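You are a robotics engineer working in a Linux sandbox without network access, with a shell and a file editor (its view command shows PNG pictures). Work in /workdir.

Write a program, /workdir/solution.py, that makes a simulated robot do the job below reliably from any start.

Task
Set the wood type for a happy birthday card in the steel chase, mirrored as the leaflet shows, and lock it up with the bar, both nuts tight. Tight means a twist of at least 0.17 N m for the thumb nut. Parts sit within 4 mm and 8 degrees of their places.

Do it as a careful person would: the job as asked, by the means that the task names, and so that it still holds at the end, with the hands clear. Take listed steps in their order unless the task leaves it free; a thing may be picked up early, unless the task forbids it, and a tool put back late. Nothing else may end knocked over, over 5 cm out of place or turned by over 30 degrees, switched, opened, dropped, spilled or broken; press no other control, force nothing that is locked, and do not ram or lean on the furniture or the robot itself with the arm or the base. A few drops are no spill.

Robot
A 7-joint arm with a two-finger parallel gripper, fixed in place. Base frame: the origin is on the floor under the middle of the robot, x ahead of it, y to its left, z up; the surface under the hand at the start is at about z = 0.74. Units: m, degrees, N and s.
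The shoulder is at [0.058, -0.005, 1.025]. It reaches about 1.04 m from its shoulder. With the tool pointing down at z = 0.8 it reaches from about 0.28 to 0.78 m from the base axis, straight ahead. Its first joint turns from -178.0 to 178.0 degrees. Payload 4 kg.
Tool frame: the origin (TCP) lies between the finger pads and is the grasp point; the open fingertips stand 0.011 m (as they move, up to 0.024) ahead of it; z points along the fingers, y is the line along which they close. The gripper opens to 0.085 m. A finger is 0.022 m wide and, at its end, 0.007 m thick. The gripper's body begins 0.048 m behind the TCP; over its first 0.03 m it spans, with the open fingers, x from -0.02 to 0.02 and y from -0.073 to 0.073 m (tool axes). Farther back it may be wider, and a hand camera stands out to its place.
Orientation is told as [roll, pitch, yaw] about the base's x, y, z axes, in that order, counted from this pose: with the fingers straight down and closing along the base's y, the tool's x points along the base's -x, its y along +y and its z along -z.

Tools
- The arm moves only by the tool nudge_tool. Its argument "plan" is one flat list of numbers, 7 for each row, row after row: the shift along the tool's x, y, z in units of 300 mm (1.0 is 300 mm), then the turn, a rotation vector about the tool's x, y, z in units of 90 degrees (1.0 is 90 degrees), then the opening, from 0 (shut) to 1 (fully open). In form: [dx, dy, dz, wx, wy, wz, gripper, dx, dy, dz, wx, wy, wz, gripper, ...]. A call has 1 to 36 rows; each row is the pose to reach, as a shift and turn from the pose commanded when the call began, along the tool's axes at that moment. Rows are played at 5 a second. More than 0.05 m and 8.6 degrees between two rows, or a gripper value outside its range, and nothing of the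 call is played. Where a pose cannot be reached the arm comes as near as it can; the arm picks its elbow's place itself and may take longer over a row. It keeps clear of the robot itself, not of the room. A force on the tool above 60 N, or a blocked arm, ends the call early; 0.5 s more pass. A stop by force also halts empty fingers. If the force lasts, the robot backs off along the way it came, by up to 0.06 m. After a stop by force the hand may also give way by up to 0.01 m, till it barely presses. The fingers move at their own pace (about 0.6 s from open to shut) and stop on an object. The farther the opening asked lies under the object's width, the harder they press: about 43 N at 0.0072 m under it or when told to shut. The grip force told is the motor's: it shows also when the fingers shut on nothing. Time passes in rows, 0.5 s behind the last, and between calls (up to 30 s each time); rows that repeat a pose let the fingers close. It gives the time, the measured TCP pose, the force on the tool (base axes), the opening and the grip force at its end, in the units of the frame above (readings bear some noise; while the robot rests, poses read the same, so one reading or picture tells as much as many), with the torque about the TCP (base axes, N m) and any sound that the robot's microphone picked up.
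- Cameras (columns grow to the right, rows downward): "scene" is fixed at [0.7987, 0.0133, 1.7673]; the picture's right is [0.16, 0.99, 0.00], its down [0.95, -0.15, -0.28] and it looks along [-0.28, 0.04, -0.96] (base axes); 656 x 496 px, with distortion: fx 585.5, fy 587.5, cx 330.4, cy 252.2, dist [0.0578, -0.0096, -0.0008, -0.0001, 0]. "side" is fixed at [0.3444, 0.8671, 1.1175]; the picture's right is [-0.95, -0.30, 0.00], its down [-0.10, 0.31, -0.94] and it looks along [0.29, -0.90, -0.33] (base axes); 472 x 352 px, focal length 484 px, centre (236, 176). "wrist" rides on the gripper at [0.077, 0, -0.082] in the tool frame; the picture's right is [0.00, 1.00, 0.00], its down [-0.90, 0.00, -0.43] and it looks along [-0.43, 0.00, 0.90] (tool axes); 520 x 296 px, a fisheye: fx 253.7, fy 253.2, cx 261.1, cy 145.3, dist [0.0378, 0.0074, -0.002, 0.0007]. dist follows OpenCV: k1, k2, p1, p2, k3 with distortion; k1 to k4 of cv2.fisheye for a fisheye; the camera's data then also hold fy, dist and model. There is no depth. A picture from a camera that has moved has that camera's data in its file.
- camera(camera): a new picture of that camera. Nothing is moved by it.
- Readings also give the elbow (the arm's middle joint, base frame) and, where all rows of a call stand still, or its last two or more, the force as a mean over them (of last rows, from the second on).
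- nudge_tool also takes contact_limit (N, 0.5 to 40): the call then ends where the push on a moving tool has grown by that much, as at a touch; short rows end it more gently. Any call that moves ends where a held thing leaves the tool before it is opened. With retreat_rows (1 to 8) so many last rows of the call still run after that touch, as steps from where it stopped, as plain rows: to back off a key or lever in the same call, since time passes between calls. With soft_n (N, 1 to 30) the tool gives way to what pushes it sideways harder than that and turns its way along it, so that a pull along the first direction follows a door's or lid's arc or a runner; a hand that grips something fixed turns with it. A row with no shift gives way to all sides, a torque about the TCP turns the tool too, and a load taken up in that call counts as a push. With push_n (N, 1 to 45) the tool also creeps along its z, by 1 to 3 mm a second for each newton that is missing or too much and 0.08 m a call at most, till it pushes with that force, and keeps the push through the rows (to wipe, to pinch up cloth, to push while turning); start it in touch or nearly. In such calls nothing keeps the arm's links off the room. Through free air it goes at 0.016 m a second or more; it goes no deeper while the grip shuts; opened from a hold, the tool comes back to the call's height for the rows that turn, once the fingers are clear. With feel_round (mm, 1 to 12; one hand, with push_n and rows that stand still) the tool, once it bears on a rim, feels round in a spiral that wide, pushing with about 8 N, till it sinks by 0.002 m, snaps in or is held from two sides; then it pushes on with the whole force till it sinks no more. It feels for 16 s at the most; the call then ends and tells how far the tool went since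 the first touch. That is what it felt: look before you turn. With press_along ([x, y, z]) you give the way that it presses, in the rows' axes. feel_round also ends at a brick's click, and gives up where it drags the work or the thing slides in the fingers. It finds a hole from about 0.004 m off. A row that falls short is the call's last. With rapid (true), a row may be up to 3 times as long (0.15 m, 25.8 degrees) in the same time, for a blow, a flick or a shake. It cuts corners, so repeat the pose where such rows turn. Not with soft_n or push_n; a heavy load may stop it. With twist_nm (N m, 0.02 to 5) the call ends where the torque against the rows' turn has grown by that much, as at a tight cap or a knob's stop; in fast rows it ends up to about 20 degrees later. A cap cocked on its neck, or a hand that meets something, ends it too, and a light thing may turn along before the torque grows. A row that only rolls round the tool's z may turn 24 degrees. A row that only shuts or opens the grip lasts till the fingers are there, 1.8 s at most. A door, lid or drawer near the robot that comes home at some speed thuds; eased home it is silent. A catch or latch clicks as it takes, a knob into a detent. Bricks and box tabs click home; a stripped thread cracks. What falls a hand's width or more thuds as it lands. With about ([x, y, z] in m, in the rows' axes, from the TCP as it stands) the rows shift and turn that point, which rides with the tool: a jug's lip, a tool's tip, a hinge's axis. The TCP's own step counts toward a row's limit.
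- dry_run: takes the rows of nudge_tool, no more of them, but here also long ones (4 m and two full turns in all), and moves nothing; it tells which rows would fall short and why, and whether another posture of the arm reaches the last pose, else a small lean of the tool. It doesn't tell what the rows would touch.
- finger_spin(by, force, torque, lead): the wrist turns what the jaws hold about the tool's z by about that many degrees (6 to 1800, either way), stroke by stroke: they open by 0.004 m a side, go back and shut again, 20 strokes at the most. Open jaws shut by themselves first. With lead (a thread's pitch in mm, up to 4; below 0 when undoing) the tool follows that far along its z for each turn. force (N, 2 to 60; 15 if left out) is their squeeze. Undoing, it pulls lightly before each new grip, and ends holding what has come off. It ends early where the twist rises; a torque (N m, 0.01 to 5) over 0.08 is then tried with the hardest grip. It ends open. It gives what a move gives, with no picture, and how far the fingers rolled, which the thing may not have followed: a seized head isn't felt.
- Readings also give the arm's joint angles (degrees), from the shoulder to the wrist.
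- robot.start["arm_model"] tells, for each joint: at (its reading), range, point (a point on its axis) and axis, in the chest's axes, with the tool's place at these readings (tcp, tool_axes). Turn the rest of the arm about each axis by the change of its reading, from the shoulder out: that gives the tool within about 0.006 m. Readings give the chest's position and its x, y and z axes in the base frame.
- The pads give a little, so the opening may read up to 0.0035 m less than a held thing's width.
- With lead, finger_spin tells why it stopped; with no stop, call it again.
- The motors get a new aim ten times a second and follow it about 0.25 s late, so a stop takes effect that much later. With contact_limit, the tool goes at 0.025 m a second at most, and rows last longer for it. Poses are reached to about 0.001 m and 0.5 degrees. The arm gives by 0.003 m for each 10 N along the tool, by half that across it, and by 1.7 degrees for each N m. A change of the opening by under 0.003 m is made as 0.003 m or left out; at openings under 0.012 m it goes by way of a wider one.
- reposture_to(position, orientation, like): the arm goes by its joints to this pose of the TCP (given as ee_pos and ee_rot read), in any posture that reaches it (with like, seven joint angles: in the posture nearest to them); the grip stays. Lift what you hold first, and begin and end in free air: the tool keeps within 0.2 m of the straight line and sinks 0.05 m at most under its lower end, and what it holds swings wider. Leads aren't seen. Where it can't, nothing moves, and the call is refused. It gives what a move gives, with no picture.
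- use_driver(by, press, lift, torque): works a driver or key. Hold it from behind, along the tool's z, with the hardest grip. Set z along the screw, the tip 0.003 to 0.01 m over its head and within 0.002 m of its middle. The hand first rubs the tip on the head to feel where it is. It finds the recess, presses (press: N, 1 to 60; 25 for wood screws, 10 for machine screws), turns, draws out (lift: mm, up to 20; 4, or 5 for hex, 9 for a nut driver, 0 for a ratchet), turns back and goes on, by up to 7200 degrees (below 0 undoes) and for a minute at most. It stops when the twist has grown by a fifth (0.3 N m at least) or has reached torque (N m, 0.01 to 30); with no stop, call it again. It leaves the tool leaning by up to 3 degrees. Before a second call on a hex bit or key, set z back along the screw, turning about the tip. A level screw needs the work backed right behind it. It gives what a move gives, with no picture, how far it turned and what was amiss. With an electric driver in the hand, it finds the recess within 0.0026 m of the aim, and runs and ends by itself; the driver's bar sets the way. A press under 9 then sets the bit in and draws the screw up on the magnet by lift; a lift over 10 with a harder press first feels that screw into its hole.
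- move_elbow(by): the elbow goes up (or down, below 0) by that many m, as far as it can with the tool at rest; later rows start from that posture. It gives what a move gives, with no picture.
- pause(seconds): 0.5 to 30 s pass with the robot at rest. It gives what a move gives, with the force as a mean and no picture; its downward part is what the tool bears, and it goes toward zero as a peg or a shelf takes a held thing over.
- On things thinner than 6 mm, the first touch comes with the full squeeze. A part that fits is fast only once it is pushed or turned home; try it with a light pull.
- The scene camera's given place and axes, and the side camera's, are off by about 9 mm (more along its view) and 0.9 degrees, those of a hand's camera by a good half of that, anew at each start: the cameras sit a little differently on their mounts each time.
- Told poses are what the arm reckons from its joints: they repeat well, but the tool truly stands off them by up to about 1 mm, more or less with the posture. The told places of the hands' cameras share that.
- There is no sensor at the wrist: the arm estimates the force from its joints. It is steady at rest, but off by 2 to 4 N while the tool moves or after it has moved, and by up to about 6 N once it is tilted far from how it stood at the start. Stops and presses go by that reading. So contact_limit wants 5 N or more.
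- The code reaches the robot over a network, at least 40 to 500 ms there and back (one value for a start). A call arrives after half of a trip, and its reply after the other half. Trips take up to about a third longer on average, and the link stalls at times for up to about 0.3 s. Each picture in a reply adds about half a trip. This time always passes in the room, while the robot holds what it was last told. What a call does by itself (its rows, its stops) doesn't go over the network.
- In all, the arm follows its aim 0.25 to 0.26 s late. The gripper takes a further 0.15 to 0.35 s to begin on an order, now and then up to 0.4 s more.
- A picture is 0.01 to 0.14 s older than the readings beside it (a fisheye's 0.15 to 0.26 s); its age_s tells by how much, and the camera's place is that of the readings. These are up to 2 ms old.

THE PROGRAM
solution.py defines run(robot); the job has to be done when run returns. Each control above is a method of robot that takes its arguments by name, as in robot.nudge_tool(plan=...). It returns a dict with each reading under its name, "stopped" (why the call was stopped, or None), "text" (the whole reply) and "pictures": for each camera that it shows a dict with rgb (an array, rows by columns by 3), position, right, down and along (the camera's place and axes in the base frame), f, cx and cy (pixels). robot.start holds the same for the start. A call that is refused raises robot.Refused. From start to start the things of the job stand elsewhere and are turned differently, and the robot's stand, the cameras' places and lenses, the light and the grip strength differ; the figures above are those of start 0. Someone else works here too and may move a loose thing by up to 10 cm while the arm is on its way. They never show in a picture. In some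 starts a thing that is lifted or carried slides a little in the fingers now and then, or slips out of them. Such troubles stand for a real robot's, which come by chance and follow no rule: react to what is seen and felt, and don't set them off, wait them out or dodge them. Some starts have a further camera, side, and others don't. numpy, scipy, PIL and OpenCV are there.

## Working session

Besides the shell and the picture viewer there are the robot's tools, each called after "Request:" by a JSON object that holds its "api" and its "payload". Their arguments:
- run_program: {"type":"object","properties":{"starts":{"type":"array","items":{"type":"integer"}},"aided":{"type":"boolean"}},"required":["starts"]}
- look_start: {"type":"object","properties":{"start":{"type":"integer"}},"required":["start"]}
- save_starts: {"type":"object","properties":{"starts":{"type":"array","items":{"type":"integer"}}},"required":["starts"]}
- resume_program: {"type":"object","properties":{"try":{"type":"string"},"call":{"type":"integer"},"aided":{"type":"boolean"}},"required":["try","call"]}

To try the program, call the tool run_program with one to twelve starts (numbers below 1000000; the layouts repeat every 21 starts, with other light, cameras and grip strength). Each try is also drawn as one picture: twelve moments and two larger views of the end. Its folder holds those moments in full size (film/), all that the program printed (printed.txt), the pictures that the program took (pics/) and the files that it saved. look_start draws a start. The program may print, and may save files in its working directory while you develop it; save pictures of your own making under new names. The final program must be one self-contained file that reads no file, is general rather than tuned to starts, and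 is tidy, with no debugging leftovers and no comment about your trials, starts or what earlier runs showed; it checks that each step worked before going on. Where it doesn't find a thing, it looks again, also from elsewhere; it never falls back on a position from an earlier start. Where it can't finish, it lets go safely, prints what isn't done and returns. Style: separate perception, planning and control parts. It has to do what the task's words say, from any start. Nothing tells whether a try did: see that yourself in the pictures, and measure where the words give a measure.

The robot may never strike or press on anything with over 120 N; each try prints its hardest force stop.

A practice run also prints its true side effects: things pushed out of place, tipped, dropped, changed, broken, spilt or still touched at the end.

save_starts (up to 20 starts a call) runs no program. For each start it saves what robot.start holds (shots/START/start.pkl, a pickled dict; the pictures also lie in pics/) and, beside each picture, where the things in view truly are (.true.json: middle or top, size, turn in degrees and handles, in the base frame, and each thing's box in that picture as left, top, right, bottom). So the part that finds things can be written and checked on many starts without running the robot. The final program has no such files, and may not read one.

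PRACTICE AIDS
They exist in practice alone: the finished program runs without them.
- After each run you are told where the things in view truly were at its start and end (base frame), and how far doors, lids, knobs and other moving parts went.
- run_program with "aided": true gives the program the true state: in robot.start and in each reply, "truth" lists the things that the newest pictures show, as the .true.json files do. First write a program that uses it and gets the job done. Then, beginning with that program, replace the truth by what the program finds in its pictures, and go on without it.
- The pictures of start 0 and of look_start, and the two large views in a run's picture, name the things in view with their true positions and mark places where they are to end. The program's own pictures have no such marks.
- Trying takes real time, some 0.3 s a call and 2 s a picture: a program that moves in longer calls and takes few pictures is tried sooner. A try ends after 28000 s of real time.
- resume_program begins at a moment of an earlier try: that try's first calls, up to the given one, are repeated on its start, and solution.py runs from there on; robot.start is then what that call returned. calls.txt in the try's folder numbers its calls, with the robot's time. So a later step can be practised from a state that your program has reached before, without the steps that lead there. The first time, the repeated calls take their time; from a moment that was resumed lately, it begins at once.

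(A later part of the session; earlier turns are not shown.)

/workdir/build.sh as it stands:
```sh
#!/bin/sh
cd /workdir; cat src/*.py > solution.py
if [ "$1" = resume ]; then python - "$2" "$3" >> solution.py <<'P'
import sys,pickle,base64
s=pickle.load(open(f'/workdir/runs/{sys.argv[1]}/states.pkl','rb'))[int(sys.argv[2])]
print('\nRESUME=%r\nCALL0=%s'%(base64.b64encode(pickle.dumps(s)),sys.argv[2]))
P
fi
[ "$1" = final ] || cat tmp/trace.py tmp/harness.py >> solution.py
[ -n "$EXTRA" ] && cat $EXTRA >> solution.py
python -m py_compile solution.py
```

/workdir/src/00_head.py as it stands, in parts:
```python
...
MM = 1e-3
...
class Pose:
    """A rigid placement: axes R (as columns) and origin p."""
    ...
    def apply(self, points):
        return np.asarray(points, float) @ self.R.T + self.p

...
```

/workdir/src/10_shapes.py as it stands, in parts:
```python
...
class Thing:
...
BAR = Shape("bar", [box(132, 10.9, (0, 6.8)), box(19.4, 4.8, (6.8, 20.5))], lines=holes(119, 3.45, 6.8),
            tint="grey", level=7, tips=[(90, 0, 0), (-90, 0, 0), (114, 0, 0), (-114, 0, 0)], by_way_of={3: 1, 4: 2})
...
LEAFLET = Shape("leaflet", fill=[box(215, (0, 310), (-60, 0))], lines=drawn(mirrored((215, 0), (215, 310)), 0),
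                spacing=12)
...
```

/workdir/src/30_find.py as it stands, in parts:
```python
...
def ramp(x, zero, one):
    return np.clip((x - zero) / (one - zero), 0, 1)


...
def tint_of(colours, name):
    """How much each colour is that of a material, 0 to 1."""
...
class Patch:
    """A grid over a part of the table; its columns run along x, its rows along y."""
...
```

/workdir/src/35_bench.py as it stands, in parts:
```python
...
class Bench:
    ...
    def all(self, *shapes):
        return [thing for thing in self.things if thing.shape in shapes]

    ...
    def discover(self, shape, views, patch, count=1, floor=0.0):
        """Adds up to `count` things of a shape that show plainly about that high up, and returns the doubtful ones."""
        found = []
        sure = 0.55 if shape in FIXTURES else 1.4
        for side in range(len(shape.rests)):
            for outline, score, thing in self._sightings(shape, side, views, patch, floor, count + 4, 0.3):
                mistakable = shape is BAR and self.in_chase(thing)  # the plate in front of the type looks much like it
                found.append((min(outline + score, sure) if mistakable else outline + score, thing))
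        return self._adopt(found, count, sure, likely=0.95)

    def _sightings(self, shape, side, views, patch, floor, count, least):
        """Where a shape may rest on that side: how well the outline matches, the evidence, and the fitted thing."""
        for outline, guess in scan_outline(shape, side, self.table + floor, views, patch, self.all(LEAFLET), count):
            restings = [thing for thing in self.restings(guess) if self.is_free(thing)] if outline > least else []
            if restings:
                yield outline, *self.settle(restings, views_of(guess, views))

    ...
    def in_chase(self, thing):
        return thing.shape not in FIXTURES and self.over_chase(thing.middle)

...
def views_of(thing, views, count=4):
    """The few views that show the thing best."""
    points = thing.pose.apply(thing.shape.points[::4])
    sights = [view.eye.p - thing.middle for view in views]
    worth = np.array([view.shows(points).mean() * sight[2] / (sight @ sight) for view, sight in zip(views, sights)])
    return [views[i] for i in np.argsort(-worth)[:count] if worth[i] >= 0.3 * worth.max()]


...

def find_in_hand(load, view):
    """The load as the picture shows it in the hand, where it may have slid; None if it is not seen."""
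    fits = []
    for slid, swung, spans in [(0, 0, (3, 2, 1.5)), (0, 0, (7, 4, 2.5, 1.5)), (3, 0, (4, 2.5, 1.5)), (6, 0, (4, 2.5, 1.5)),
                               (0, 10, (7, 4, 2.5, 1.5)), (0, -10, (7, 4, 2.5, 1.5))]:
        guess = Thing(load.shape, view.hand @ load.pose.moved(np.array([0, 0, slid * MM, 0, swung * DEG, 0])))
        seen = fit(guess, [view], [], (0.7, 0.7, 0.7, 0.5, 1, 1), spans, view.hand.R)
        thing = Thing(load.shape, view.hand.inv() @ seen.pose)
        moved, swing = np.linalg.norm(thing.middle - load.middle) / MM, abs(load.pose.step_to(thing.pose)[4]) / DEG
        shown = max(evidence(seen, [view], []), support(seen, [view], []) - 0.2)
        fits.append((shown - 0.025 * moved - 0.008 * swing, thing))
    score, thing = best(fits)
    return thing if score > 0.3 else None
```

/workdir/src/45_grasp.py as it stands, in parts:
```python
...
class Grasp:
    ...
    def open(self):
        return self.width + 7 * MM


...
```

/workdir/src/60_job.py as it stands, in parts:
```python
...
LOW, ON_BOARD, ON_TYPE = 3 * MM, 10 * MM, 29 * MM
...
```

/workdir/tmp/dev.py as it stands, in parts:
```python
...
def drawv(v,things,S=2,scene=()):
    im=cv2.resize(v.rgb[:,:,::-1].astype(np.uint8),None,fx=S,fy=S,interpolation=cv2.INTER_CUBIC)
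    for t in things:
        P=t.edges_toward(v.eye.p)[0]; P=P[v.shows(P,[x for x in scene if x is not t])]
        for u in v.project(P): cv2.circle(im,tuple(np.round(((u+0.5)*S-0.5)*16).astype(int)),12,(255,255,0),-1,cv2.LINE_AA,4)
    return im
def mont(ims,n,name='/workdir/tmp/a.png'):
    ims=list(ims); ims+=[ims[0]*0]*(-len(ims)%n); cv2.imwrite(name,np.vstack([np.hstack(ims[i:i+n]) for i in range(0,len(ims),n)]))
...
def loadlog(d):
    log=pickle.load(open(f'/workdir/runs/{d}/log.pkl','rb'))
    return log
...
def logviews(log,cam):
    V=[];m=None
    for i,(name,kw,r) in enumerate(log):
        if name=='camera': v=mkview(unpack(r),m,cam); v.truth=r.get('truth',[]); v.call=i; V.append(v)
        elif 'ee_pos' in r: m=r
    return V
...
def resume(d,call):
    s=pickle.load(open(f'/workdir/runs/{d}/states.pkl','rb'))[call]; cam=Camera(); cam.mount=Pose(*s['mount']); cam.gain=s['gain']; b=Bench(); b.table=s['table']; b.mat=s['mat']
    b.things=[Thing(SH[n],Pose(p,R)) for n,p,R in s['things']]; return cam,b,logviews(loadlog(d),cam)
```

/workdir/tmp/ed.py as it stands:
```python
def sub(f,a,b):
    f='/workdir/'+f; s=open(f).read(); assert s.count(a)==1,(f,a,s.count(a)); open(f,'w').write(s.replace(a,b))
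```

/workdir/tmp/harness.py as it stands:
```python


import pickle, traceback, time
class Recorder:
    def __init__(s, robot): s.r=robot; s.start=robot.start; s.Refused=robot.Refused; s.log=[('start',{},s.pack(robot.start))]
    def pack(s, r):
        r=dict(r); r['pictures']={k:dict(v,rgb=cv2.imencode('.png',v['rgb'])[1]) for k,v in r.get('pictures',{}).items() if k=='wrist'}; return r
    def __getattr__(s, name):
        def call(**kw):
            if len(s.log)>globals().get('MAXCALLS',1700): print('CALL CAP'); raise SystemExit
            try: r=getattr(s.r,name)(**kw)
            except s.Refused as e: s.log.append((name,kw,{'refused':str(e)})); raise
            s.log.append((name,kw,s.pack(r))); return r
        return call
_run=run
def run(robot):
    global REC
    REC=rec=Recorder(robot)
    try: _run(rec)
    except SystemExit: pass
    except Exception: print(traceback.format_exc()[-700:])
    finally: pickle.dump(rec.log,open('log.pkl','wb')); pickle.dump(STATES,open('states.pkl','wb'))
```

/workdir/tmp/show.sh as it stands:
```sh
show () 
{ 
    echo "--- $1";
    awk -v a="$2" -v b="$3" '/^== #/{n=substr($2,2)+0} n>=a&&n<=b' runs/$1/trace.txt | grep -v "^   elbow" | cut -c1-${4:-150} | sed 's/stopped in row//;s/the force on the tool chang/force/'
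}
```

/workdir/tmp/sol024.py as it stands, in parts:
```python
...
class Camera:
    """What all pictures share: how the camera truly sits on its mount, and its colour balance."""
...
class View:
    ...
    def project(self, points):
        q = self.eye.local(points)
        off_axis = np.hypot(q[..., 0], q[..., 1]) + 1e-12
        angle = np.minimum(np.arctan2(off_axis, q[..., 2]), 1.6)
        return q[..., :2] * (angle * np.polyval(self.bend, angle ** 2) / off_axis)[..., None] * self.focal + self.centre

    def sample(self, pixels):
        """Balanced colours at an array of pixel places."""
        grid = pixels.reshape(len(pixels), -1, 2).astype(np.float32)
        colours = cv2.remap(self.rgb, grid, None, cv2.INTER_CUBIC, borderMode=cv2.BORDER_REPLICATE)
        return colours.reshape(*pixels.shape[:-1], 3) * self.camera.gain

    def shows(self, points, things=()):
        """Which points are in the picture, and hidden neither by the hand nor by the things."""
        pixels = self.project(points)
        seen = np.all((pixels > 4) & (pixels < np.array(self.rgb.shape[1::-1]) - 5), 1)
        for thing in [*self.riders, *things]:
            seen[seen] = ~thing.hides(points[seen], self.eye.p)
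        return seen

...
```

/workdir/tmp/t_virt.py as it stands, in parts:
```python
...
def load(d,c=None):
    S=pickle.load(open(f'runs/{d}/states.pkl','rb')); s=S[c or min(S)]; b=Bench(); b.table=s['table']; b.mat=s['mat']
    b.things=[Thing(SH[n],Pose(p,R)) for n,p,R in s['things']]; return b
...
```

```bash
cd /workdir && . tmp/show.sh; show 033_start53 438 480 130 | grep -v "chase True" | head -24;  show 033_start60 371 410 130 | grep -v "chase True"| head -20; show 033_start51 81 125 130 | grep -v "chase True"| head -16
```

```text
--- 033_start53
== #444 t827 the bar
   confirm bar True 0.55 moved 0.1 0.0 -0.0 -0.0 -0.0 -0.0 
   #449 picked at 375.3 360.9 750.8 side 2 slant 0 w 38.8 open 40.0 grasp 0.0 -16.8 20.2 tilt 90 j 40.8 42.7 -14.0 98.4 14.5 40.6 
   in hand: ('-0.1 0.0 -0.1 -0.2 -1.3 -0.1', '0.72')
   confirm bar True 0.65 moved 0.7 -0.5 -0.0 0.0 0.1 -0.5 
== #462 t860 the bar
   confirm bar True 0.68 moved -0.1 -0.0 -0.1 -0.0 0.0 0.1 
   #467 move STOP  5: the held thing left the too at -113.7 294.6 24.3 86.3 29.9 29.7 F -2.1 0.3 -1.5
  !! TROUBLE #467 it did not come up
  recover #467 
   adopt [('bar', 0, '0', '370.5 362.8 750.3')] ['1.59', '0.97', '0.96', '0.94', '0.93', '0.92'] doubt ['bar', 'bar']
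   missing []
--- 033_start60
== #372 t670 the bar
   confirm bar True 0.52 moved 0.1 0.0 -0.0 -0.0 -0.0 0.0 
   #377 picked at 900.2 165.0 750.4 side 1 slant 0 w 38.8 open 40.0 grasp 0.0 16.4 33.1 tilt 40 j 11.2 63.7 0.5 72.0 5.3 -5.6 -5.6
   in hand: ('0.1 0.1 0.2 0.0 -0.3 -0.1', '0.82')
   confirm bar True 0.74 moved 0.0 0.3 -0.1 -0.0 0.0 -0.1 
== #389 t702 the bar
   confirm bar True 0.60 moved 0.9 -0.3 -0.0 0.0 -0.0 0.0 
   #396 picked at 899.6 -59.7 750.1 side 0 slant 0 w 38.8 open 40.0 grasp 0.0 4.5 35.3 tilt 40 j 12.5 77.9 24.2 28.5 13.0 54.4 -66
   in hand: ('-0.3 0.2 0.3 -0.0 0.1 -0.1', '0.73')
  !! TROUBLE #398 it has slid too far in the fingers
  recover #398 
   missing []
--- 033_start51
== #98 t223 the spacer
   adopt [('spacer', 0, '0', '471.3 -232.4 747.0')] ['1.65', '1.40', '0.68', '0.66', '0.65', '0.64'] doubt []
   adopt [] ['0.57', '0.46', '0.45', '0.45'] doubt ['I']
== #104 t231 the spacer
   confirm spacer True 0.83 moved 0.0 -0.0 0.0 -0.0 0.0 0.2 
   #111 picked at 471.3 -232.4 747.1 side 0 slant 0 w 18.0 open 17.9 grasp 0.0 0.0 29.6 tilt 0 j -16.9 41.6 19.3 100.8 -19.2 40.8 
   #112 move STOP  7: the held thing left the too at 53.3 -98.2 41.8 0.0 -0.1 -48.0 F 0.2 1.0 -1.8
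  !! TROUBLE #112  7: the held thing left the tool; the commanded pose is now the measured one
  recover #112 
   adopt [('spacer', 0, '6', '502.3 -164.9 750.2')] ['1.70', '1.50', '1.17', '0.96', '0.81', '0.80'] doubt ['spacer']
   missing []
== #120 t260 the spacer
   confirm spacer True 0.86 moved -0.1 0.0 0.0 0.0 0.0 -0.0 
   #125 picked at 502.2 -164.8 750.3 side 0 slant 6 w 18.0 open 17.9 grasp 0.0 0.0 29.6 tilt 0 j -20.0 38.0 5.1 106.7 -14.1 31.0 -
   in hand: ('0.1 -0.1 0.4 -0.0 -0.8 0.0', '0.81')
```

```bash
cd /workdir && cat > tmp/t51.py <<'E'
exec(open('/workdir/tmp/dev.py').read())
cam,b,V=resume('033_start51',1050)
T=b.all(BAR)[0]; W=[v for v in V if 985<v.call<1050]
vs=views_of(T,W)[:2]
cam,b2,_=cam,b,None
S=pickle.load(open('/workdir/runs/033_start51/states.pkl','rb'))[688]
T2=[Thing(BAR,Pose(p,R)) for n,p,R in S['things'] if n=='bar'][0]
mont([drawv(v,[T]+b.all(LEAFLET),1) for v in vs]+[drawv(v,[T2],1) for v in V if v.call in (690,692,693,694)][:2]+[drawv(v,[],1) for v in V if v.call in (977,978,979,984,985,987,988)][-2:],3)
E
python tmp/t51.py
```

```text
(no output)
```

View /workdir/tmp/a.png

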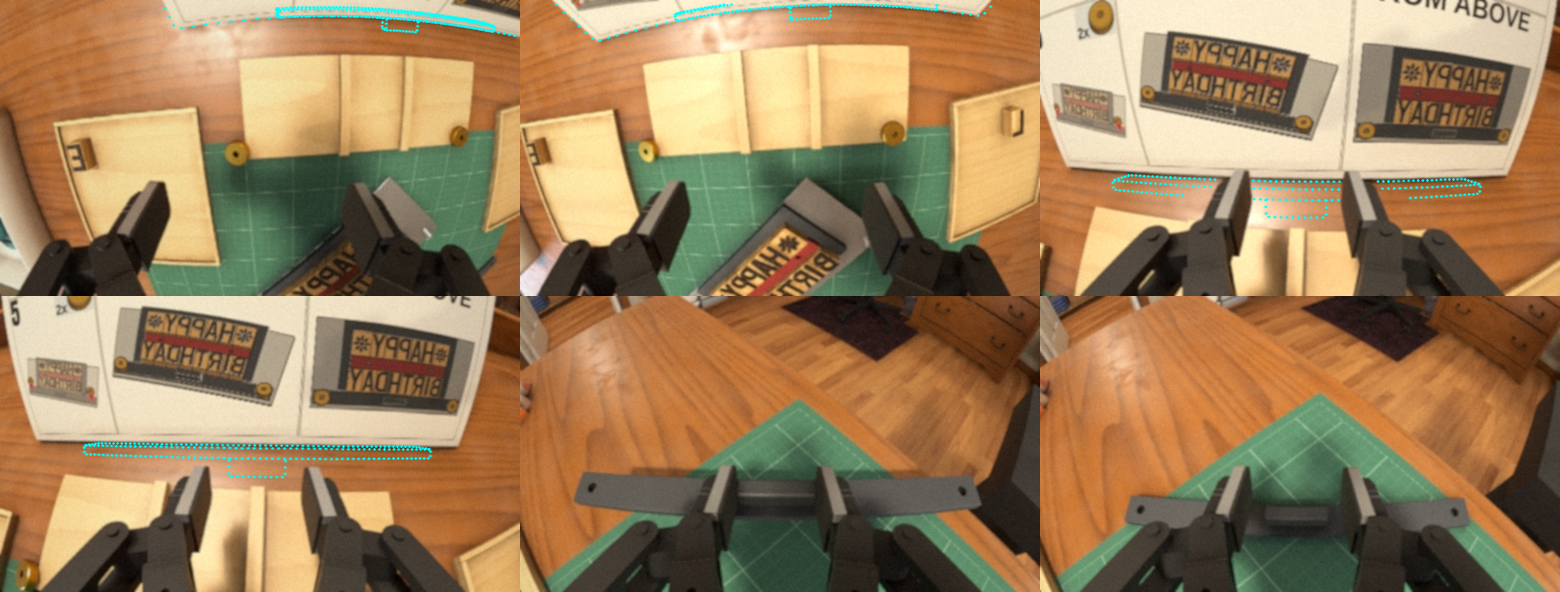

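```bash
cd /workdir && python - <<'E'
exec(open('/workdir/tmp/ed.py').read())
sub('src/35_bench.py','''                mistakable = shape is BAR and self.in_chase(thing)  # the plate in front of the type looks much like it
                found.append((min(outline + score, sure) if mistakable else outline + score, thing))
''','''                if shape is not BAR or is_dark_steel(thing, views_of(thing, views)):
                    mistakable = shape is BAR and (side or self.in_chase(thing))  # any long straight edge looks so
                    found.append((min(outline + score, sure) if mistakable else outline + score, thing))
''')
sub('src/35_bench.py','''def find_in_hand(load, view):''','''def is_dark_steel(bar, views):
    """Whether the pictures show the bar's colour along most of its length."""
    spine = bar.pose.apply(np.linspace([-125, 0, 3.4], [125, 0, 3.4], 40) * MM)
    colours = np.vstack([view.sample(view.project(spine))[view.shows(spine)] for view in views])
    return np.sum(tint_of(colours, "grey") * ramp(colours[:, 1], 200, 150)) > 0.55 * len(colours)


def find_in_hand(load, view):''')
E
cat > tmp/t51.py <<'E'
exec(open('/workdir/tmp/dev.py').read())
import os
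def steel(bar,views):
    spine = bar.pose.apply(np.linspace([-125, 0, 3.4], [125, 0, 3.4], 40) * MM)
    colours = np.vstack([view.sample(view.project(spine))[view.shows(spine)] for view in views])
    return np.mean(tint_of(colours, "grey") * ramp(colours[:, 1], 200, 150))
def light(d,lo,hi):
    log=loadlog(d); S=pickle.load(open(f'/workdir/runs/{d}/states.pkl','rb')); return log,S
for d in sys.argv[1:]:
    S=pickle.load(open(f'/workdir/runs/{d}/states.pkl','rb')); k=min(S); s=S[k]
    cam=Camera(); cam.mount=Pose(*s['mount']); cam.gain=s['gain']; V=logviews(loadlog(d)[:k],cam)
    T=[Thing(BAR,Pose(p,R)) for n,p,R in s['things'] if n=='bar']
    if T: print(d[4:],'%.2f'%steel(T[0],views_of(T[0],V[7:])),end=' | ',flush=True)
E
timeout 500 python -u tmp/t51.py $(ls runs | grep -E "^0(24|27|28|29|33)_")
cat > tmp/t51b.py <<'E'
exec(open('/workdir/tmp/t51.py').read())
def run1(d,k,lo,hi):
    cam,b,V=resume(d,k); W=[v for v in V if lo<v.call<hi]; del V; b.things=[t for t in b.things if t.shape is not BAR]
    for i in range(0,len(W)-2,9):
        vs=W[i:i+3]; X=np.mean([v.hand.p for v in vs],0)
        print(vs[0].call,[(side,'%.2f'%(o+s),'%.2f'%steel(t,views_of(t,vs)),(t.middle*1e3).round().tolist()[:2]) for side in range(5) for o,s,t in b._sightings(BAR,side,vs,Patch(X[:2],0.33,3*MM),ON_BOARD,5,0.3) if o+s>1.1],flush=True)
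run1('033_start51',813,813,939); run1('030_start43',648,690,810)
E
echo; timeout 400 python -u tmp/t51b.py
```

```text
start21 0.97 | start23 0.98 | start26 0.95 | start54 0.97 | start71 0.98 | start72 0.97 | start74 0.97 | start81 0.97 | start24 0.97 | start25 0.98 | start27 0.98 | start28 0.97 | start31 0.96 | start34 0.95 | start35 0.97 | start36 0.98 | start37 0.96 | start38 0.97 | start73 0.97 | start43 0.97 | start44 0.98 | start45 0.95 | start46 0.97 | start48 0.97 | start49 0.98 | start51 0.97 | start53 0.97 | start60 0.99 | start61 0.97 | 
815 [(4, '1.45', '0.45', [476.0, -71.0]), (4, '1.12', '0.00', [558.0, 203.0])]
833 []
851 []
869 [(2, '1.31', '0.57', [480.0, -67.0]), (3, '1.10', '0.87', [551.0, 14.0]), (4, '1.46', '0.64', [477.0, -71.0])]
889 [(0, '1.15', '0.10', [480.0, -68.0])]
908 [(0, '1.45', '0.10', [482.0, -68.0]), (3, '1.17', '0.09', [463.0, -44.0]), (4, '1.14', '0.10', [477.0, -74.0])]
929 []
692 []
710 [(0, '1.29', '0.28', [471.0, 78.0]), (1, '1.29', '0.00', [768.0, 131.0]), (2, '1.20', '0.00', [743.0, 151.0]), (3, '1.23', '1.00', [624.0, 110.0]), (3, '1.23', '0.00', [750.0, 157.0]), (3, '1.14', '0.00', [592.0, -62.0]), (4, '1.34', '0.00', [743.0, 147.0])]
728 [(1, '1.15', '0.45', [482.0, 122.0]), (2, '1.41', '0.37', [467.0, 84.0]), (3, '1.24', '1.00', [623.0, 98.0]), (4, '1.45', '0.36', [465.0, 108.0])]
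746 [(1, '1.13', '0.00', [567.0, -261.0]), (4, '1.17', '0.01', [367.0, -187.0])]
764 []
786 [(1, '1.11', '0.50', [616.0, 539.0]), (2, '1.20', '0.00', [776.0, 126.0]), (3, '1.33', '0.50', [617.0, 543.0])]
805 []
```

```bash
cd /workdir && sed -i 's/> 0.55 \* len(colours)/> 0.75 * len(colours)/' src/35_bench.py && EXTRA=tmp/x_drop2.py ./build.sh
```

```text
(no output)
```

Request:
{"api": "run_program", "payload": {"starts": [43,44,46,49,52,55], "aided": true}}

```text
start 43: the program ran to its end; ended at 1901 s after 1145 calls; force stops 0; side effects: none; picture: runs/034_start43/film.png
truly, at the start (base frame, m): type chase middle [0.526, 0.078, 0.751], turned -93.0 degrees; daisy block middle [0.6, 0.427, 0.757], turned -87.0 degrees; letter h block middle [0.54, 0.323, 0.757], turned -89.0 degrees; letter a block middle [0.6, 0.375, 0.757], turned -92.0 degrees; letter p block middle [0.54, 0.427, 0.757], turned -93.0 degrees; letter p block middle [0.6, -0.227, 0.757], turned -93.0 degrees; letter y block middle [0.6, 0.323, 0.757], turned -90.0 degrees; daisy block middle [0.6, -0.123, 0.757], turned -90.0 degrees; letter b block middle [0.654, -0.233, 0.757], turned -59.0 degrees; letter i block middle [0.647, 0.323, 0.757], turned -164.0 degrees; letter r block middle [0.54, -0.123, 0.757], turned -89.0 degrees; letter t block middle [0.66, 0.375, 0.757], turned -93.0 degrees; letter h block middle [0.6, -0.175, 0.757], turned -88.0 degrees; letter d block middle [0.54, 0.375, 0.757], turned -91.0 degrees; letter a block middle [0.535, -0.236, 0.757], turned 27.0 degrees; letter y block middle [0.66, -0.123, 0.757], turned -91.0 degrees
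truly, at the end (base frame, m): type chase middle [0.526, 0.078, 0.751], turned -93.0 degrees; daisy block middle [0.563, 0.145, 0.758], turned 87.0 degrees; letter h block middle [0.507, 0.086, 0.758], turned -93.0 degrees; letter a block middle [0.509, 0.129, 0.758], turned -93.0 degrees; letter p block middle [0.561, 0.098, 0.758], turned -93.0 degrees; letter p block middle [0.56, 0.077, 0.758], turned -93.0 degrees; letter y block middle [0.562, 0.12, 0.758], turned -93.0 degrees; daisy block middle [0.556, 0.009, 0.758], turned 87.0 degrees; letter b block middle [0.503, 0.008, 0.758], turned -93.0 degrees; letter i block middle [0.504, 0.026, 0.758], turned 87.0 degrees; letter r block middle [0.505, 0.043, 0.758], turned -93.0 degrees; letter t block middle [0.506, 0.065, 0.758], turned -93.0 degrees; letter h block middle [0.557, 0.034, 0.758], turned -93.0 degrees; letter d block middle [0.508, 0.108, 0.758], turned -93.0 degrees; letter a block middle [0.559, 0.056, 0.758], turned -93.0 degrees; letter y block middle [0.511, 0.151, 0.758], turned -93.0 degrees
#63 the spacer trouble: test drop
#79 the spacer trouble: test drop
#165 A in the top row trouble: test drop
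#209 H in the top row trouble: test drop
#272 staged A
#284 staged A
#293 A in the bottom row trouble: test drop
#374 D in the bottom row trouble: test drop
#454 staged D
#651 the left nut trouble: test drop
#673 the left nut trouble: test drop
The type is set and locked up, and both nuts are tight.

start 44: the program ran to its end; ended at 650 s after 350 calls; force stops 0; side effects: none; picture: runs/034_start44/film.png
truly, at the start (base frame, m): type chase middle [0.529, -0.02, 0.751], turned -94.0 degrees; daisy block middle [0.6, 0.327, 0.757], turned -87.0 degrees; letter h block middle [0.54, 0.223, 0.757], turned -89.0 degrees; letter a block middle [0.6, 0.275, 0.757], turned -92.0 degrees; letter p block middle [0.54, 0.327, 0.757], turned -93.0 degrees; letter p block middle [0.599, -0.305, 0.757], turned -18.0 degrees; letter y block middle [0.6, 0.223, 0.757], turned -90.0 degrees; daisy block middle [0.6, -0.223, 0.757], turned -90.0 degrees; letter b block middle [0.534, -0.335, 0.757], turned 6.0 degrees; letter i block middle [0.66, 0.223, 0.757], turned -91.0 degrees; letter r block middle [0.543, -0.207, 0.757], turned -91.0 degrees; letter t block middle [0.675, 0.26, 0.757], turned -106.0 degrees; letter h block middle [0.65, -0.338, 0.757], turned -38.0 degrees; letter d block middle [0.54, 0.275, 0.757], turned -91.0 degrees; letter a block middle [0.523, -0.276, 0.757], turned 90.0 degrees; letter y block middle [0.712, -0.173, 0.752], turned 76.0 degrees
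truly, at the end (base frame, m): type chase middle [0.529, -0.02, 0.751], turned -94.0 degrees; daisy block middle [0.6, 0.327, 0.757], turned -87.0 degrees; letter h block middle [0.54, 0.223, 0.757], turned -89.0 degrees; letter a block middle [0.6, 0.275, 0.757], turned -92.0 degrees; letter p block middle [0.54, 0.327, 0.757], turned -93.0 degrees; letter p block middle [0.599, -0.305, 0.757], turned -18.0 degrees; letter y block middle [0.6, 0.223, 0.757], turned -90.0 degrees; daisy block middle [0.6, -0.223, 0.757], turned -90.0 degrees; letter b block middle [0.534, -0.335, 0.757], turned 6.0 degrees; letter i block middle [0.66, 0.223, 0.757], turned -91.0 degrees; letter r block middle [0.548, -0.237, 0.757], turned -92.0 degrees; letter t block middle [0.675, 0.26, 0.757], turned -106.0 degrees; letter h block middle [0.65, -0.338, 0.757], turned -38.0 degrees; letter d block middle [0.54, 0.275, 0.757], turned -91.0 degrees; letter a block middle [0.523, -0.276, 0.757], turned 90.0 degrees; letter y block middle [0.712, -0.173, 0.752], turned 76.0 degrees
#63 the spacer trouble: test drop
#79 the spacer trouble: test drop
#98 staged spacer
#109 staged spacer
#110 the spacer trouble: out of reach
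#181 the spacer trouble: the grip missed
#191 the spacer trouble: the hand met something
#201 the spacer trouble: the hand met something
#298 the spacer trouble: it does not go down
#341 the spacer trouble: it does not go down
Stopped (it does not go down). Not done: the spacer, * in the top row, Y in the top row, P in the top row, P in the top row, A in the top row, H in the top row, * in the top row, Y in the bottom row, A in the bottom row, D in the bottom row, H in the bottom row, T in the bottom row, R in the bottom row, I in the bottom row, B in the bottom row, the bar, the left nut, the right nut.

start 46: the program ran to its end; ended at 2911 s after 1454 calls; force stops 0; side effects: none; picture: runs/034_start46/film.png
truly, at the start (base frame, m): type chase middle [0.475, -0.11, 0.751], turned -49.0 degrees; daisy block middle [0.6, 0.227, 0.757], turned -87.0 degrees; letter h block middle [0.54, 0.123, 0.757], turned -89.0 degrees; letter a block middle [0.6, 0.175, 0.757], turned -92.0 degrees; letter p block middle [0.54, 0.227, 0.757], turned -93.0 degrees; letter p block middle [0.6, -0.427, 0.757], turned -93.0 degrees; letter y block middle [0.6, 0.123, 0.757], turned -90.0 degrees; daisy block middle [0.531, -0.386, 0.757], turned -87.0 degrees; letter b block middle [0.54, -0.427, 0.757], turned -92.0 degrees; letter i block middle [0.685, 0.107, 0.757], turned 173.0 degrees; letter r block middle [0.55, -0.31, 0.757], turned -105.0 degrees; letter t block middle [0.66, 0.175, 0.757], turned -93.0 degrees; letter h block middle [0.59, -0.37, 0.757], turned 11.0 degrees; letter d block middle [0.54, 0.175, 0.757], turned -91.0 degrees; letter a block middle [0.653, -0.438, 0.757], turned -169.0 degrees; letter y block middle [0.621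, -0.312, 0.757], turned -2.0 degrees
truly, at the end (base frame, m): type chase middle [0.475, -0.112, 0.751], turned -49.0 degrees; daisy block middle [0.545, -0.14, 0.758], turned -49.0 degrees; letter h block middle [0.455, -0.12, 0.758], turned -49.0 degrees; letter a block middle [0.428, -0.087, 0.758], turned -49.0 degrees; letter p block middle [0.486, -0.073, 0.758], turned -49.0 degrees; letter p block middle [0.5, -0.089, 0.758], turned -49.0 degrees; letter y block middle [0.471, -0.057, 0.758], turned -49.0 degrees; daisy block middle [0.455, -0.038, 0.758], turned 131.0 degrees; letter b block middle [0.507, -0.178, 0.758], turned -49.0 degrees; letter i block middle [0.495, -0.165, 0.758], turned 131.0 degrees; letter r block middle [0.484, -0.152, 0.758], turned -49.0 degrees; letter t block middle [0.47, -0.135, 0.758], turned -49.0 degrees; letter h block middle [0.528, -0.121, 0.758], turned 131.0 degrees; letter d block middle [0.441, -0.103, 0.758], turned -49.0 degrees; letter a block middle [0.514, -0.105, 0.758], turned -49.0 degrees; letter y block middle [0.414, -0.071, 0.758], turned -49.0 degrees
#62 the spacer trouble: test drop
#90 * in the top row trouble: test drop
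#166 A in the top row trouble: test drop
#197 H in the top row trouble: test drop
#228 * in the top row trouble: test drop
#250 * in the top row trouble: it does not sit in its place
#273 * in the top row trouble: it is not where it was
#359 staged *
#372 staged *
#385 staged *
#397 * in the top row trouble: it is no longer held as it was
#430 staged *
#443 staged *
#456 staged *
#497 staged A
#534 H in the bottom row trouble: test drop
#578 R in the bottom row trouble: test drop
#608 I in the bottom row trouble: test drop
#647 staged I
#658 staged I
#702 the bar trouble: test drop
#734 the bar trouble: test drop
#987 the bar trouble: it does not sit in its place
#1067 the left nut trouble: test drop
The type is set and locked up, and both nuts are tight.

start 49: the program ran to its end; ended at 1892 s after 1144 calls; force stops 0; side effects: none; picture: runs/034_start49/film.png
truly, at the start (base frame, m): type chase middle [0.587, 0.092, 0.751], turned -87.0 degrees; daisy block middle [0.65, 0.427, 0.757], turned -87.0 degrees; letter h block middle [0.59, 0.323, 0.757], turned -89.0 degrees; letter a block middle [0.65, 0.375, 0.757], turned -92.0 degrees; letter p block middle [0.59, 0.427, 0.757], turned -93.0 degrees; letter p block middle [0.642, -0.238, 0.757], turned -103.0 degrees; letter y block middle [0.65, 0.323, 0.757], turned -90.0 degrees; daisy block middle [0.661, -0.136, 0.757], turned -100.0 degrees; letter b block middle [0.583, -0.227, 0.757], turned -102.0 degrees; letter i block middle [0.7, 0.316, 0.757], turned -31.0 degrees; letter r block middle [0.601, -0.125, 0.757], turned -99.0 degrees; letter t block middle [0.71, 0.375, 0.757], turned -93.0 degrees; letter h block middle [0.651, -0.187, 0.757], turned -98.0 degrees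; letter d block middle [0.59, 0.375, 0.757], turned -91.0 degrees; letter a block middle [0.592, -0.176, 0.757], turned -97.0 degrees; letter y block middle [0.72, -0.146, 0.757], turned -101.0 degrees
truly, at the end (base frame, m): type chase middle [0.587, 0.092, 0.751], turned -87.0 degrees; daisy block middle [0.617, 0.162, 0.758], turned -87.0 degrees; letter h block middle [0.622, 0.051, 0.758], turned -87.0 degrees; letter a block middle [0.621, 0.073, 0.758], turned -87.0 degrees; letter p block middle [0.62, 0.094, 0.758], turned -87.0 degrees; letter p block middle [0.62, 0.116, 0.758], turned -87.0 degrees; letter y block middle [0.564, 0.163, 0.758], turned -87.0 degrees; daisy block middle [0.623, 0.027, 0.758], turned 93.0 degrees; letter b block middle [0.571, 0.02, 0.758], turned -88.0 degrees; letter i block middle [0.57, 0.038, 0.758], turned -87.0 degrees; letter r block middle [0.569, 0.055, 0.758], turned -87.0 degrees; letter t block middle [0.568, 0.077, 0.758], turned -87.0 degrees; letter h block middle [0.567, 0.098, 0.758], turned -87.0 degrees; letter d block middle [0.566, 0.12, 0.758], turned -87.0 degrees; letter a block middle [0.565, 0.141, 0.758], turned -87.0 degrees; letter y block middle [0.619, 0.137, 0.758], turned -87.0 degrees
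#90 Y in the top row trouble: test drop
#206 A in the bottom row trouble: test drop
#235 staged A
#247 staged A
#260 A in the bottom row trouble: it did not stay as it was put down
#289 staged A
#301 staged A
#323 D in the bottom row trouble: test drop
#354 staged D
#407 R in the bottom row trouble: stopped in row 6: the held thing left the tool; the commande
#423 R in the bottom row trouble: test drop
#454 staged R
#461 R in the bottom row trouble: stopped in row 1: the held thing left the tool; the commande
#566 B in the bottom row trouble: test drop
#602 the bar trouble: test drop
#634 the bar trouble: test drop
#908 the right nut trouble: test drop
#930 the right nut trouble: test drop
The type is set and locked up, and both nuts are tight.

start 52: the program ran to its end; ended at 3543 s after 1700 calls; force stops 0; side effects: chase nut is still touched; picture: runs/034_start52/film.png
truly, at the start (base frame, m): type chase middle [0.519, 0.05, 0.751], turned -65.0 degrees; daisy block middle [0.65, 0.377, 0.757], turned -87.0 degrees; letter h block middle [0.59, 0.273, 0.757], turned -89.0 degrees; letter a block middle [0.65, 0.325, 0.757], turned -92.0 degrees; letter p block middle [0.59, 0.377, 0.757], turned -93.0 degrees; letter p block middle [0.664, -0.282, 0.757], turned 11.0 degrees; letter y block middle [0.65, 0.273, 0.757], turned -90.0 degrees; daisy block middle [0.65, -0.173, 0.757], turned -90.0 degrees; letter b block middle [0.649, -0.229, 0.757], turned -41.0 degrees; letter i block middle [0.71, 0.273, 0.757], turned -91.0 degrees; letter r block middle [0.59, -0.173, 0.757], turned -89.0 degrees; letter t block middle [0.71, 0.325, 0.757], turned -93.0 degrees; letter h block middle [0.713, -0.272, 0.757], turned -63.0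 degrees; letter d block middle [0.59, 0.325, 0.757], turned -91.0 degrees; letter a block middle [0.59, -0.225, 0.757], turned -87.0 degrees; letter y block middle [0.773, -0.133, 0.752], turned 86.0 degrees
truly, at the end (base frame, m): type chase middle [0.519, 0.05, 0.751], turned -65.0 degrees; daisy block middle [0.521, 0.126, 0.758], turned 115.0 degrees; letter h block middle [0.568, 0.025, 0.758], turned -65.0 degrees; letter a block middle [0.559, 0.045, 0.758], turned -65.0 degrees; letter p block middle [0.541, 0.084, 0.758], turned -65.0 degrees; letter p block middle [0.55, 0.064, 0.758], turned -65.0 degrees; letter y block middle [0.532, 0.103, 0.758], turned -65.0 degrees; daisy block middle [0.578, 0.003, 0.758], turned 115.0 degrees; letter b block middle [0.532, -0.023, 0.758], turned -65.0 degrees; letter i block middle [0.525, -0.007, 0.758], turned -65.0 degrees; letter r block middle [0.518, 0.008, 0.758], turned -65.0 degrees; letter t block middle [0.509, 0.028, 0.758], turned -65.0 degrees; letter h block middle [0.5, 0.047, 0.758], turned 115.0 degrees; letter d block middle [0.491, 0.067, 0.758], turned -65.0 degrees; letter a block middle [0.482, 0.087, 0.758], turned -65.0 degrees; letter y block middle [0.472, 0.108, 0.764], turned -65.0 degrees
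#63 the spacer trouble: test drop
#84 staged spacer
#95 staged spacer
#104 the spacer trouble: test drop
#152 the spacer trouble: it does not go down
#223 the spacer trouble: the grip missed
#235 the spacer trouble: the grip missed
#247 the spacer trouble: the grip missed
#525 the spacer trouble: the hand met something
#569 Y in the top row trouble: test drop
#601 P in the top row trouble: test drop
#642 P in the top row trouble: test drop
#661 staged B
#673 staged P
#743 staged Y
#795 H in the bottom row trouble: test drop
#855 H in the bottom row trouble: it is not where it was
#939 staged H
#1005 B in the bottom row trouble: test drop
#1083 the left nut trouble: stopped in row 4: the held thing left the tool; the commande
#1112 the left nut trouble: the grip missed
#1133 the left nut trouble: test drop
#1202 the left nut trouble: the grip missed
#1394 the right nut trouble: test drop
#1416 the right nut trouble: test drop
#1462 the right nut trouble: it does not take the thread
CALL CAP

start 55: the program ran to its end; ended at 3368 s after 1700 calls; force stops 0; side effects: none; picture: runs/034_start55/film.png
truly, at the start (base frame, m): type chase middle [0.518, 0.055, 0.751], turned -172.0 degrees; daisy block middle [0.65, 0.427, 0.757], turned -87.0 degrees; letter h block middle [0.59, 0.323, 0.757], turned -89.0 degrees; letter a block middle [0.65, 0.375, 0.757], turned -92.0 degrees; letter p block middle [0.581, 0.444, 0.757], turned 9.0 degrees; letter p block middle [0.645, -0.237, 0.757], turned -102.0 degrees; letter y block middle [0.65, 0.323, 0.757], turned -90.0 degrees; daisy block middle [0.66, -0.135, 0.757], turned -99.0 degrees; letter b block middle [0.585, -0.228, 0.757], turned -101.0 degrees; letter i block middle [0.71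, 0.323, 0.757], turned -91.0 degrees; letter r block middle [0.718, -0.24, 0.757], turned -21.0 degrees; letter t block middle [0.71, 0.375, 0.757], turned -93.0 degrees; letter h block middle [0.653, -0.186, 0.757], turned -97.0 degrees; letter d block middle [0.575, 0.381, 0.757], turned -152.0 degrees; letter a block middle [0.593, -0.177, 0.757], turned -96.0 degrees; letter y block middle [0.72, -0.144, 0.757], turned -100.0 degrees
truly, at the end (base frame, m): type chase middle [0.518, 0.055, 0.751], turned -172.0 degrees; daisy block middle [0.591, 0.031, 0.758], turned 8.0 degrees; letter h block middle [0.481, 0.016, 0.758], turned 8.0 degrees; letter a block middle [0.564, 0.08, 0.758], turned -172.0 degrees; letter p block middle [0.545, 0.025, 0.758], turned -172.0 degrees; letter p block middle [0.524, 0.022, 0.758], turned -172.0 degrees; letter y block middle [0.585, 0.083, 0.758], turned -172.0 degrees; daisy block middle [0.456, 0.013, 0.758], turned 8.0 degrees; letter b block middle [0.444, 0.064, 0.758], turned -172.0 degrees; letter i block middle [0.461, 0.066, 0.758], turned -172.0 degrees; letter r block middle [0.479, 0.069, 0.758], turned -172.0 degrees; letter t block middle [0.5, 0.072, 0.758], turned -172.0 degrees; letter h block middle [0.521, 0.074, 0.758], turned -172.0 degrees; letter d block middle [0.543, 0.077, 0.758], turned -172.0 degrees; letter a block middle [0.502, 0.019, 0.758], turned -172.0 degrees; letter y block middle [0.566, 0.028, 0.758], turned -172.0 degrees
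#90 Y in the top row trouble: test drop
#130 P in the top row trouble: test drop
#177 staged P
#188 staged P
#199 P in the top row trouble: it did not stay as it was put down
#214 P in the top row trouble: test drop
#244 staged P
#255 staged P
#262 P in the top row trouble: it is no longer held as it was
#359 H in the top row trouble: stopped in row 6: the held thing left the tool; the commande
#375 H in the top row trouble: test drop
#444 A in the bottom row trouble: test drop
#457 A in the bottom row trouble: it did not come up
#505 staged H
#514 H in the bottom row trouble: test drop
#544 T in the bottom row trouble: test drop
#577 staged R
#599 I in the bottom row trouble: test drop
#1232 I in the bottom row trouble: it is not where it was
#1261 staged I
#1304 the bar trouble: test drop
#1360 the left nut trouble: test drop
#1379 the left nut trouble: the grip missed
#1400 the left nut trouble: test drop
#1498 the left nut trouble: it does not take the thread
#1519 the left nut trouble: stopped in row 4: the held thing left the tool; the commande
CALL CAP
```

```bash
cd /workdir; . tmp/show.sh; F() { grep -v "chase True\|^   adopt \[\] \|confirm tray\|confirm board\|adopt \[('tray\|adopt \[('board\|adopt \[('chase\|missing \[\]"; }; show 034_start44 75 300 165 | F | head -64
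```

```text
--- 034_start44
== #87 t164 the spacer
   confirm spacer True 0.85 moved -0.4 0.5 -0.0 0.0 0.0 0.5 
   #92 picked at 417.0 -206.3 750.8 side 1 slant 2 w 15.0 open 15.1 grasp -12.5 21.7 7.5 tilt 90 j -31.3 54.0 -11.9 79.4 15.2 76.7 7.4
   in hand: ('0.3 -0.2 1.0 -0.2 -1.3 -0.1', '0.68')
   confirm spacer True 0.80 moved -1.0 0.7 -0.0 0.0 0.0 -0.8 
== #98 t189 the spacer
   confirm spacer True 0.88 moved -1.4 0.6 -0.0 -0.1 0.0 -1.1 
   #103 picked at 357.4 -268.9 822.0 side 2 slant 0 w 18.0 open 18.0 grasp -22.4 0.0 27.9 tilt 60 j -39.7 48.1 5.9 75.4 -4.0 86.7 2.2
   in hand: ('0.3 -0.1 -0.1 0.0 0.2 -0.1', '0.77')
   confirm spacer True 0.90 moved 0.5 0.5 0.0 -0.0 0.0 -0.2 
== #109 t214 the spacer
   #110 move STOP out of reach at 465.4 -128.6 812.0 F 1.1 -1.3 1.0
  !! TROUBLE #110 out of reach
  recover #110 afresh
   #112 move STOP out of reach at 465.5 -128.7 819.8 F 1.1 -0.3 -0.4
   adopt [('bar', 0, '0', '719.3 19.4 764.5')] ['1.66', '1.40', '0.97', '0.91', '0.72', '0.68'] doubt []
   adopt [('spacer', 1, '0', '368.5 -267.5 749.4')] ['1.52', '1.51', '1.19', '1.05', '0.92', '0.83'] doubt []
   adopt [('nut', 0, '0', '649.1 126.1 751.3')] ['1.65', '1.35', '0.65'] doubt ['nut']
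   adopt [('E', 0, '0', '659.7 327.0 756.9'), ('I', 0, '0', '659.5 223.0 756.9'), ('D', 0, '0', '539.6 275.1 756.9')] ['0.85', '0.84', '0.83', '0.83', '0.81', '0.81'
   adopt [('nut', 0, '0', '645.5 -152.6 745.4')] ['0.74'] doubt []
   examined nut 645.5 -152.4 745.3 5 -> [('nut', 0)]
== #176 t336 the spacer
   confirm spacer True 0.50 moved -8.4 -0.1 0.0 -0.0 0.0 0.0 
  !! TROUBLE #181 the grip missed
  recover #181 
== #188 t356 the spacer
   confirm spacer True 0.62 moved 0.0 3.0 0.0 -0.0 -0.0 -0.1 
   #191 move STOP  11: the force on the tool chan at 360.8 -269.5 780.7 F 1.5 0.7 2.1
  !! TROUBLE #191 the hand met something
  recover #191 
== #198 t377 the spacer
   confirm spacer True 0.64 moved -0.2 2.6 -0.0 -0.0 -0.0 -0.0 
   #201 move STOP  11: the force on the tool chan at 360.7 -269.9 779.7 F 1.7 -0.7 1.8
  !! TROUBLE #201 the hand met something
  recover #201 afresh
   adopt [('bar', 0, '0', '719.3 19.6 764.4')] ['1.71', '1.40', '1.03', '0.93', '0.74', '0.68'] doubt []
   adopt [('spacer', 0, '0', '366.7 -267.1 747.8')] ['1.53', '1.50', '1.19', '1.08', '0.93', '0.92'] doubt []
   adopt [('nut', 0, '0', '649.0 126.1 751.3')] ['1.65', '1.40', '0.66'] doubt ['nut']
   adopt [('D', 0, '0', '539.6 275.0 756.8'), ('I', 0, '0', '659.4 222.9 756.8'), ('E', 0, '0', '659.7 326.9 756.9')] ['0.85', '0.84', '0.84', '0.83', '0.83', '0.83'
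   adopt [('nut', 0, '0', '645.6 -152.7 745.3')] ['0.76'] doubt []
   examined nut 645.4 -152.8 745.3 5 -> [('nut', 0)]
== #267 t500 the spacer
   confirm spacer True 0.75 moved 0.9 -0.3 0.0 0.0 -0.0 0.1 
   #273 picked at 367.6 -267.4 747.8 side 0 slant 0 w 18.0 open 18.0 grasp 0.0 0.0 29.6 tilt 0 j -22.3 37.2 27.0 114.2 -28.6 35.1 -108.6
   in hand: ('-0.5 0.1 0.4 0.0 -0.1 0.0', '0.58')
   #277 move  at -0.1 -0.2 13.4 0.1 -0.1 0.0 F 2.2 -0.3 1.6
   #278 move STOP  6: force at -0.0 0.3 9.7 0.1 -0.2 0.0 F 0.2 -1.3 2.1
   in hand: ('-0.2 0.1 0.3 0.0 -0.2 0.0', '0.62')
   #281 move  at -0.1 -0.6 12.9 -0.2 0.2 0.0 F 0.9 0.2 1.4
   #282 move STOP  5: force at -0.1 -0.4 9.5 -0.1 -0.2 -0.1 F 0.9 -1.0 2.1
   in hand: ('-0.1 -0.0 0.1 0.0 -0.0 0.2', '0.60')
   #285 move  at 0.8 -0.4 12.6 0.1 0.4 -0.1 F 1.5 -1.2 1.8
   #286 move STOP  6: force at 0.7 0.5 9.4 0.1 -0.1 -0.1 F 0.4 0.5 1.6
   in hand: ('0.1 -0.1 0.1 -0.0 -0.1 0.0', '0.57')
   #289 move  at 0.4 -2.1 12.4 -0.2 0.3 0.2 F 0.7 -0.6 2.1
   #290 move STOP  6: force at 0.1 -0.9 8.9 -0.1 -0.1 0.2 F 0.9 0.8 1.5
   in hand: ('-0.0 0.1 0.1 0.0 -0.1 -0.1', '0.62')
   #293 move  at -1.1 -0.8 12.9 -0.1 0.3 0.3 F 1.0 -0.8 2.2
   #294 move STOP  6: force at -1.3 -0.0 9.1 -0.0 -0.2 0.1 F 1.0 -1.3 1.2
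   in hand: ('-0.0 0.0 0.0 0.0 0.0 -0.0', '0.61')
   #297 move  at 0.1 1.0 12.6 0.2 0.2 0.2 F 1.1 -0.5 1.8
   #298 move STOP  5: force at 0.0 1.2 9.3 0.2 0.1 0.2 F 1.1 -0.1 4.3
  !! TROUBLE #298 it does not go down
```

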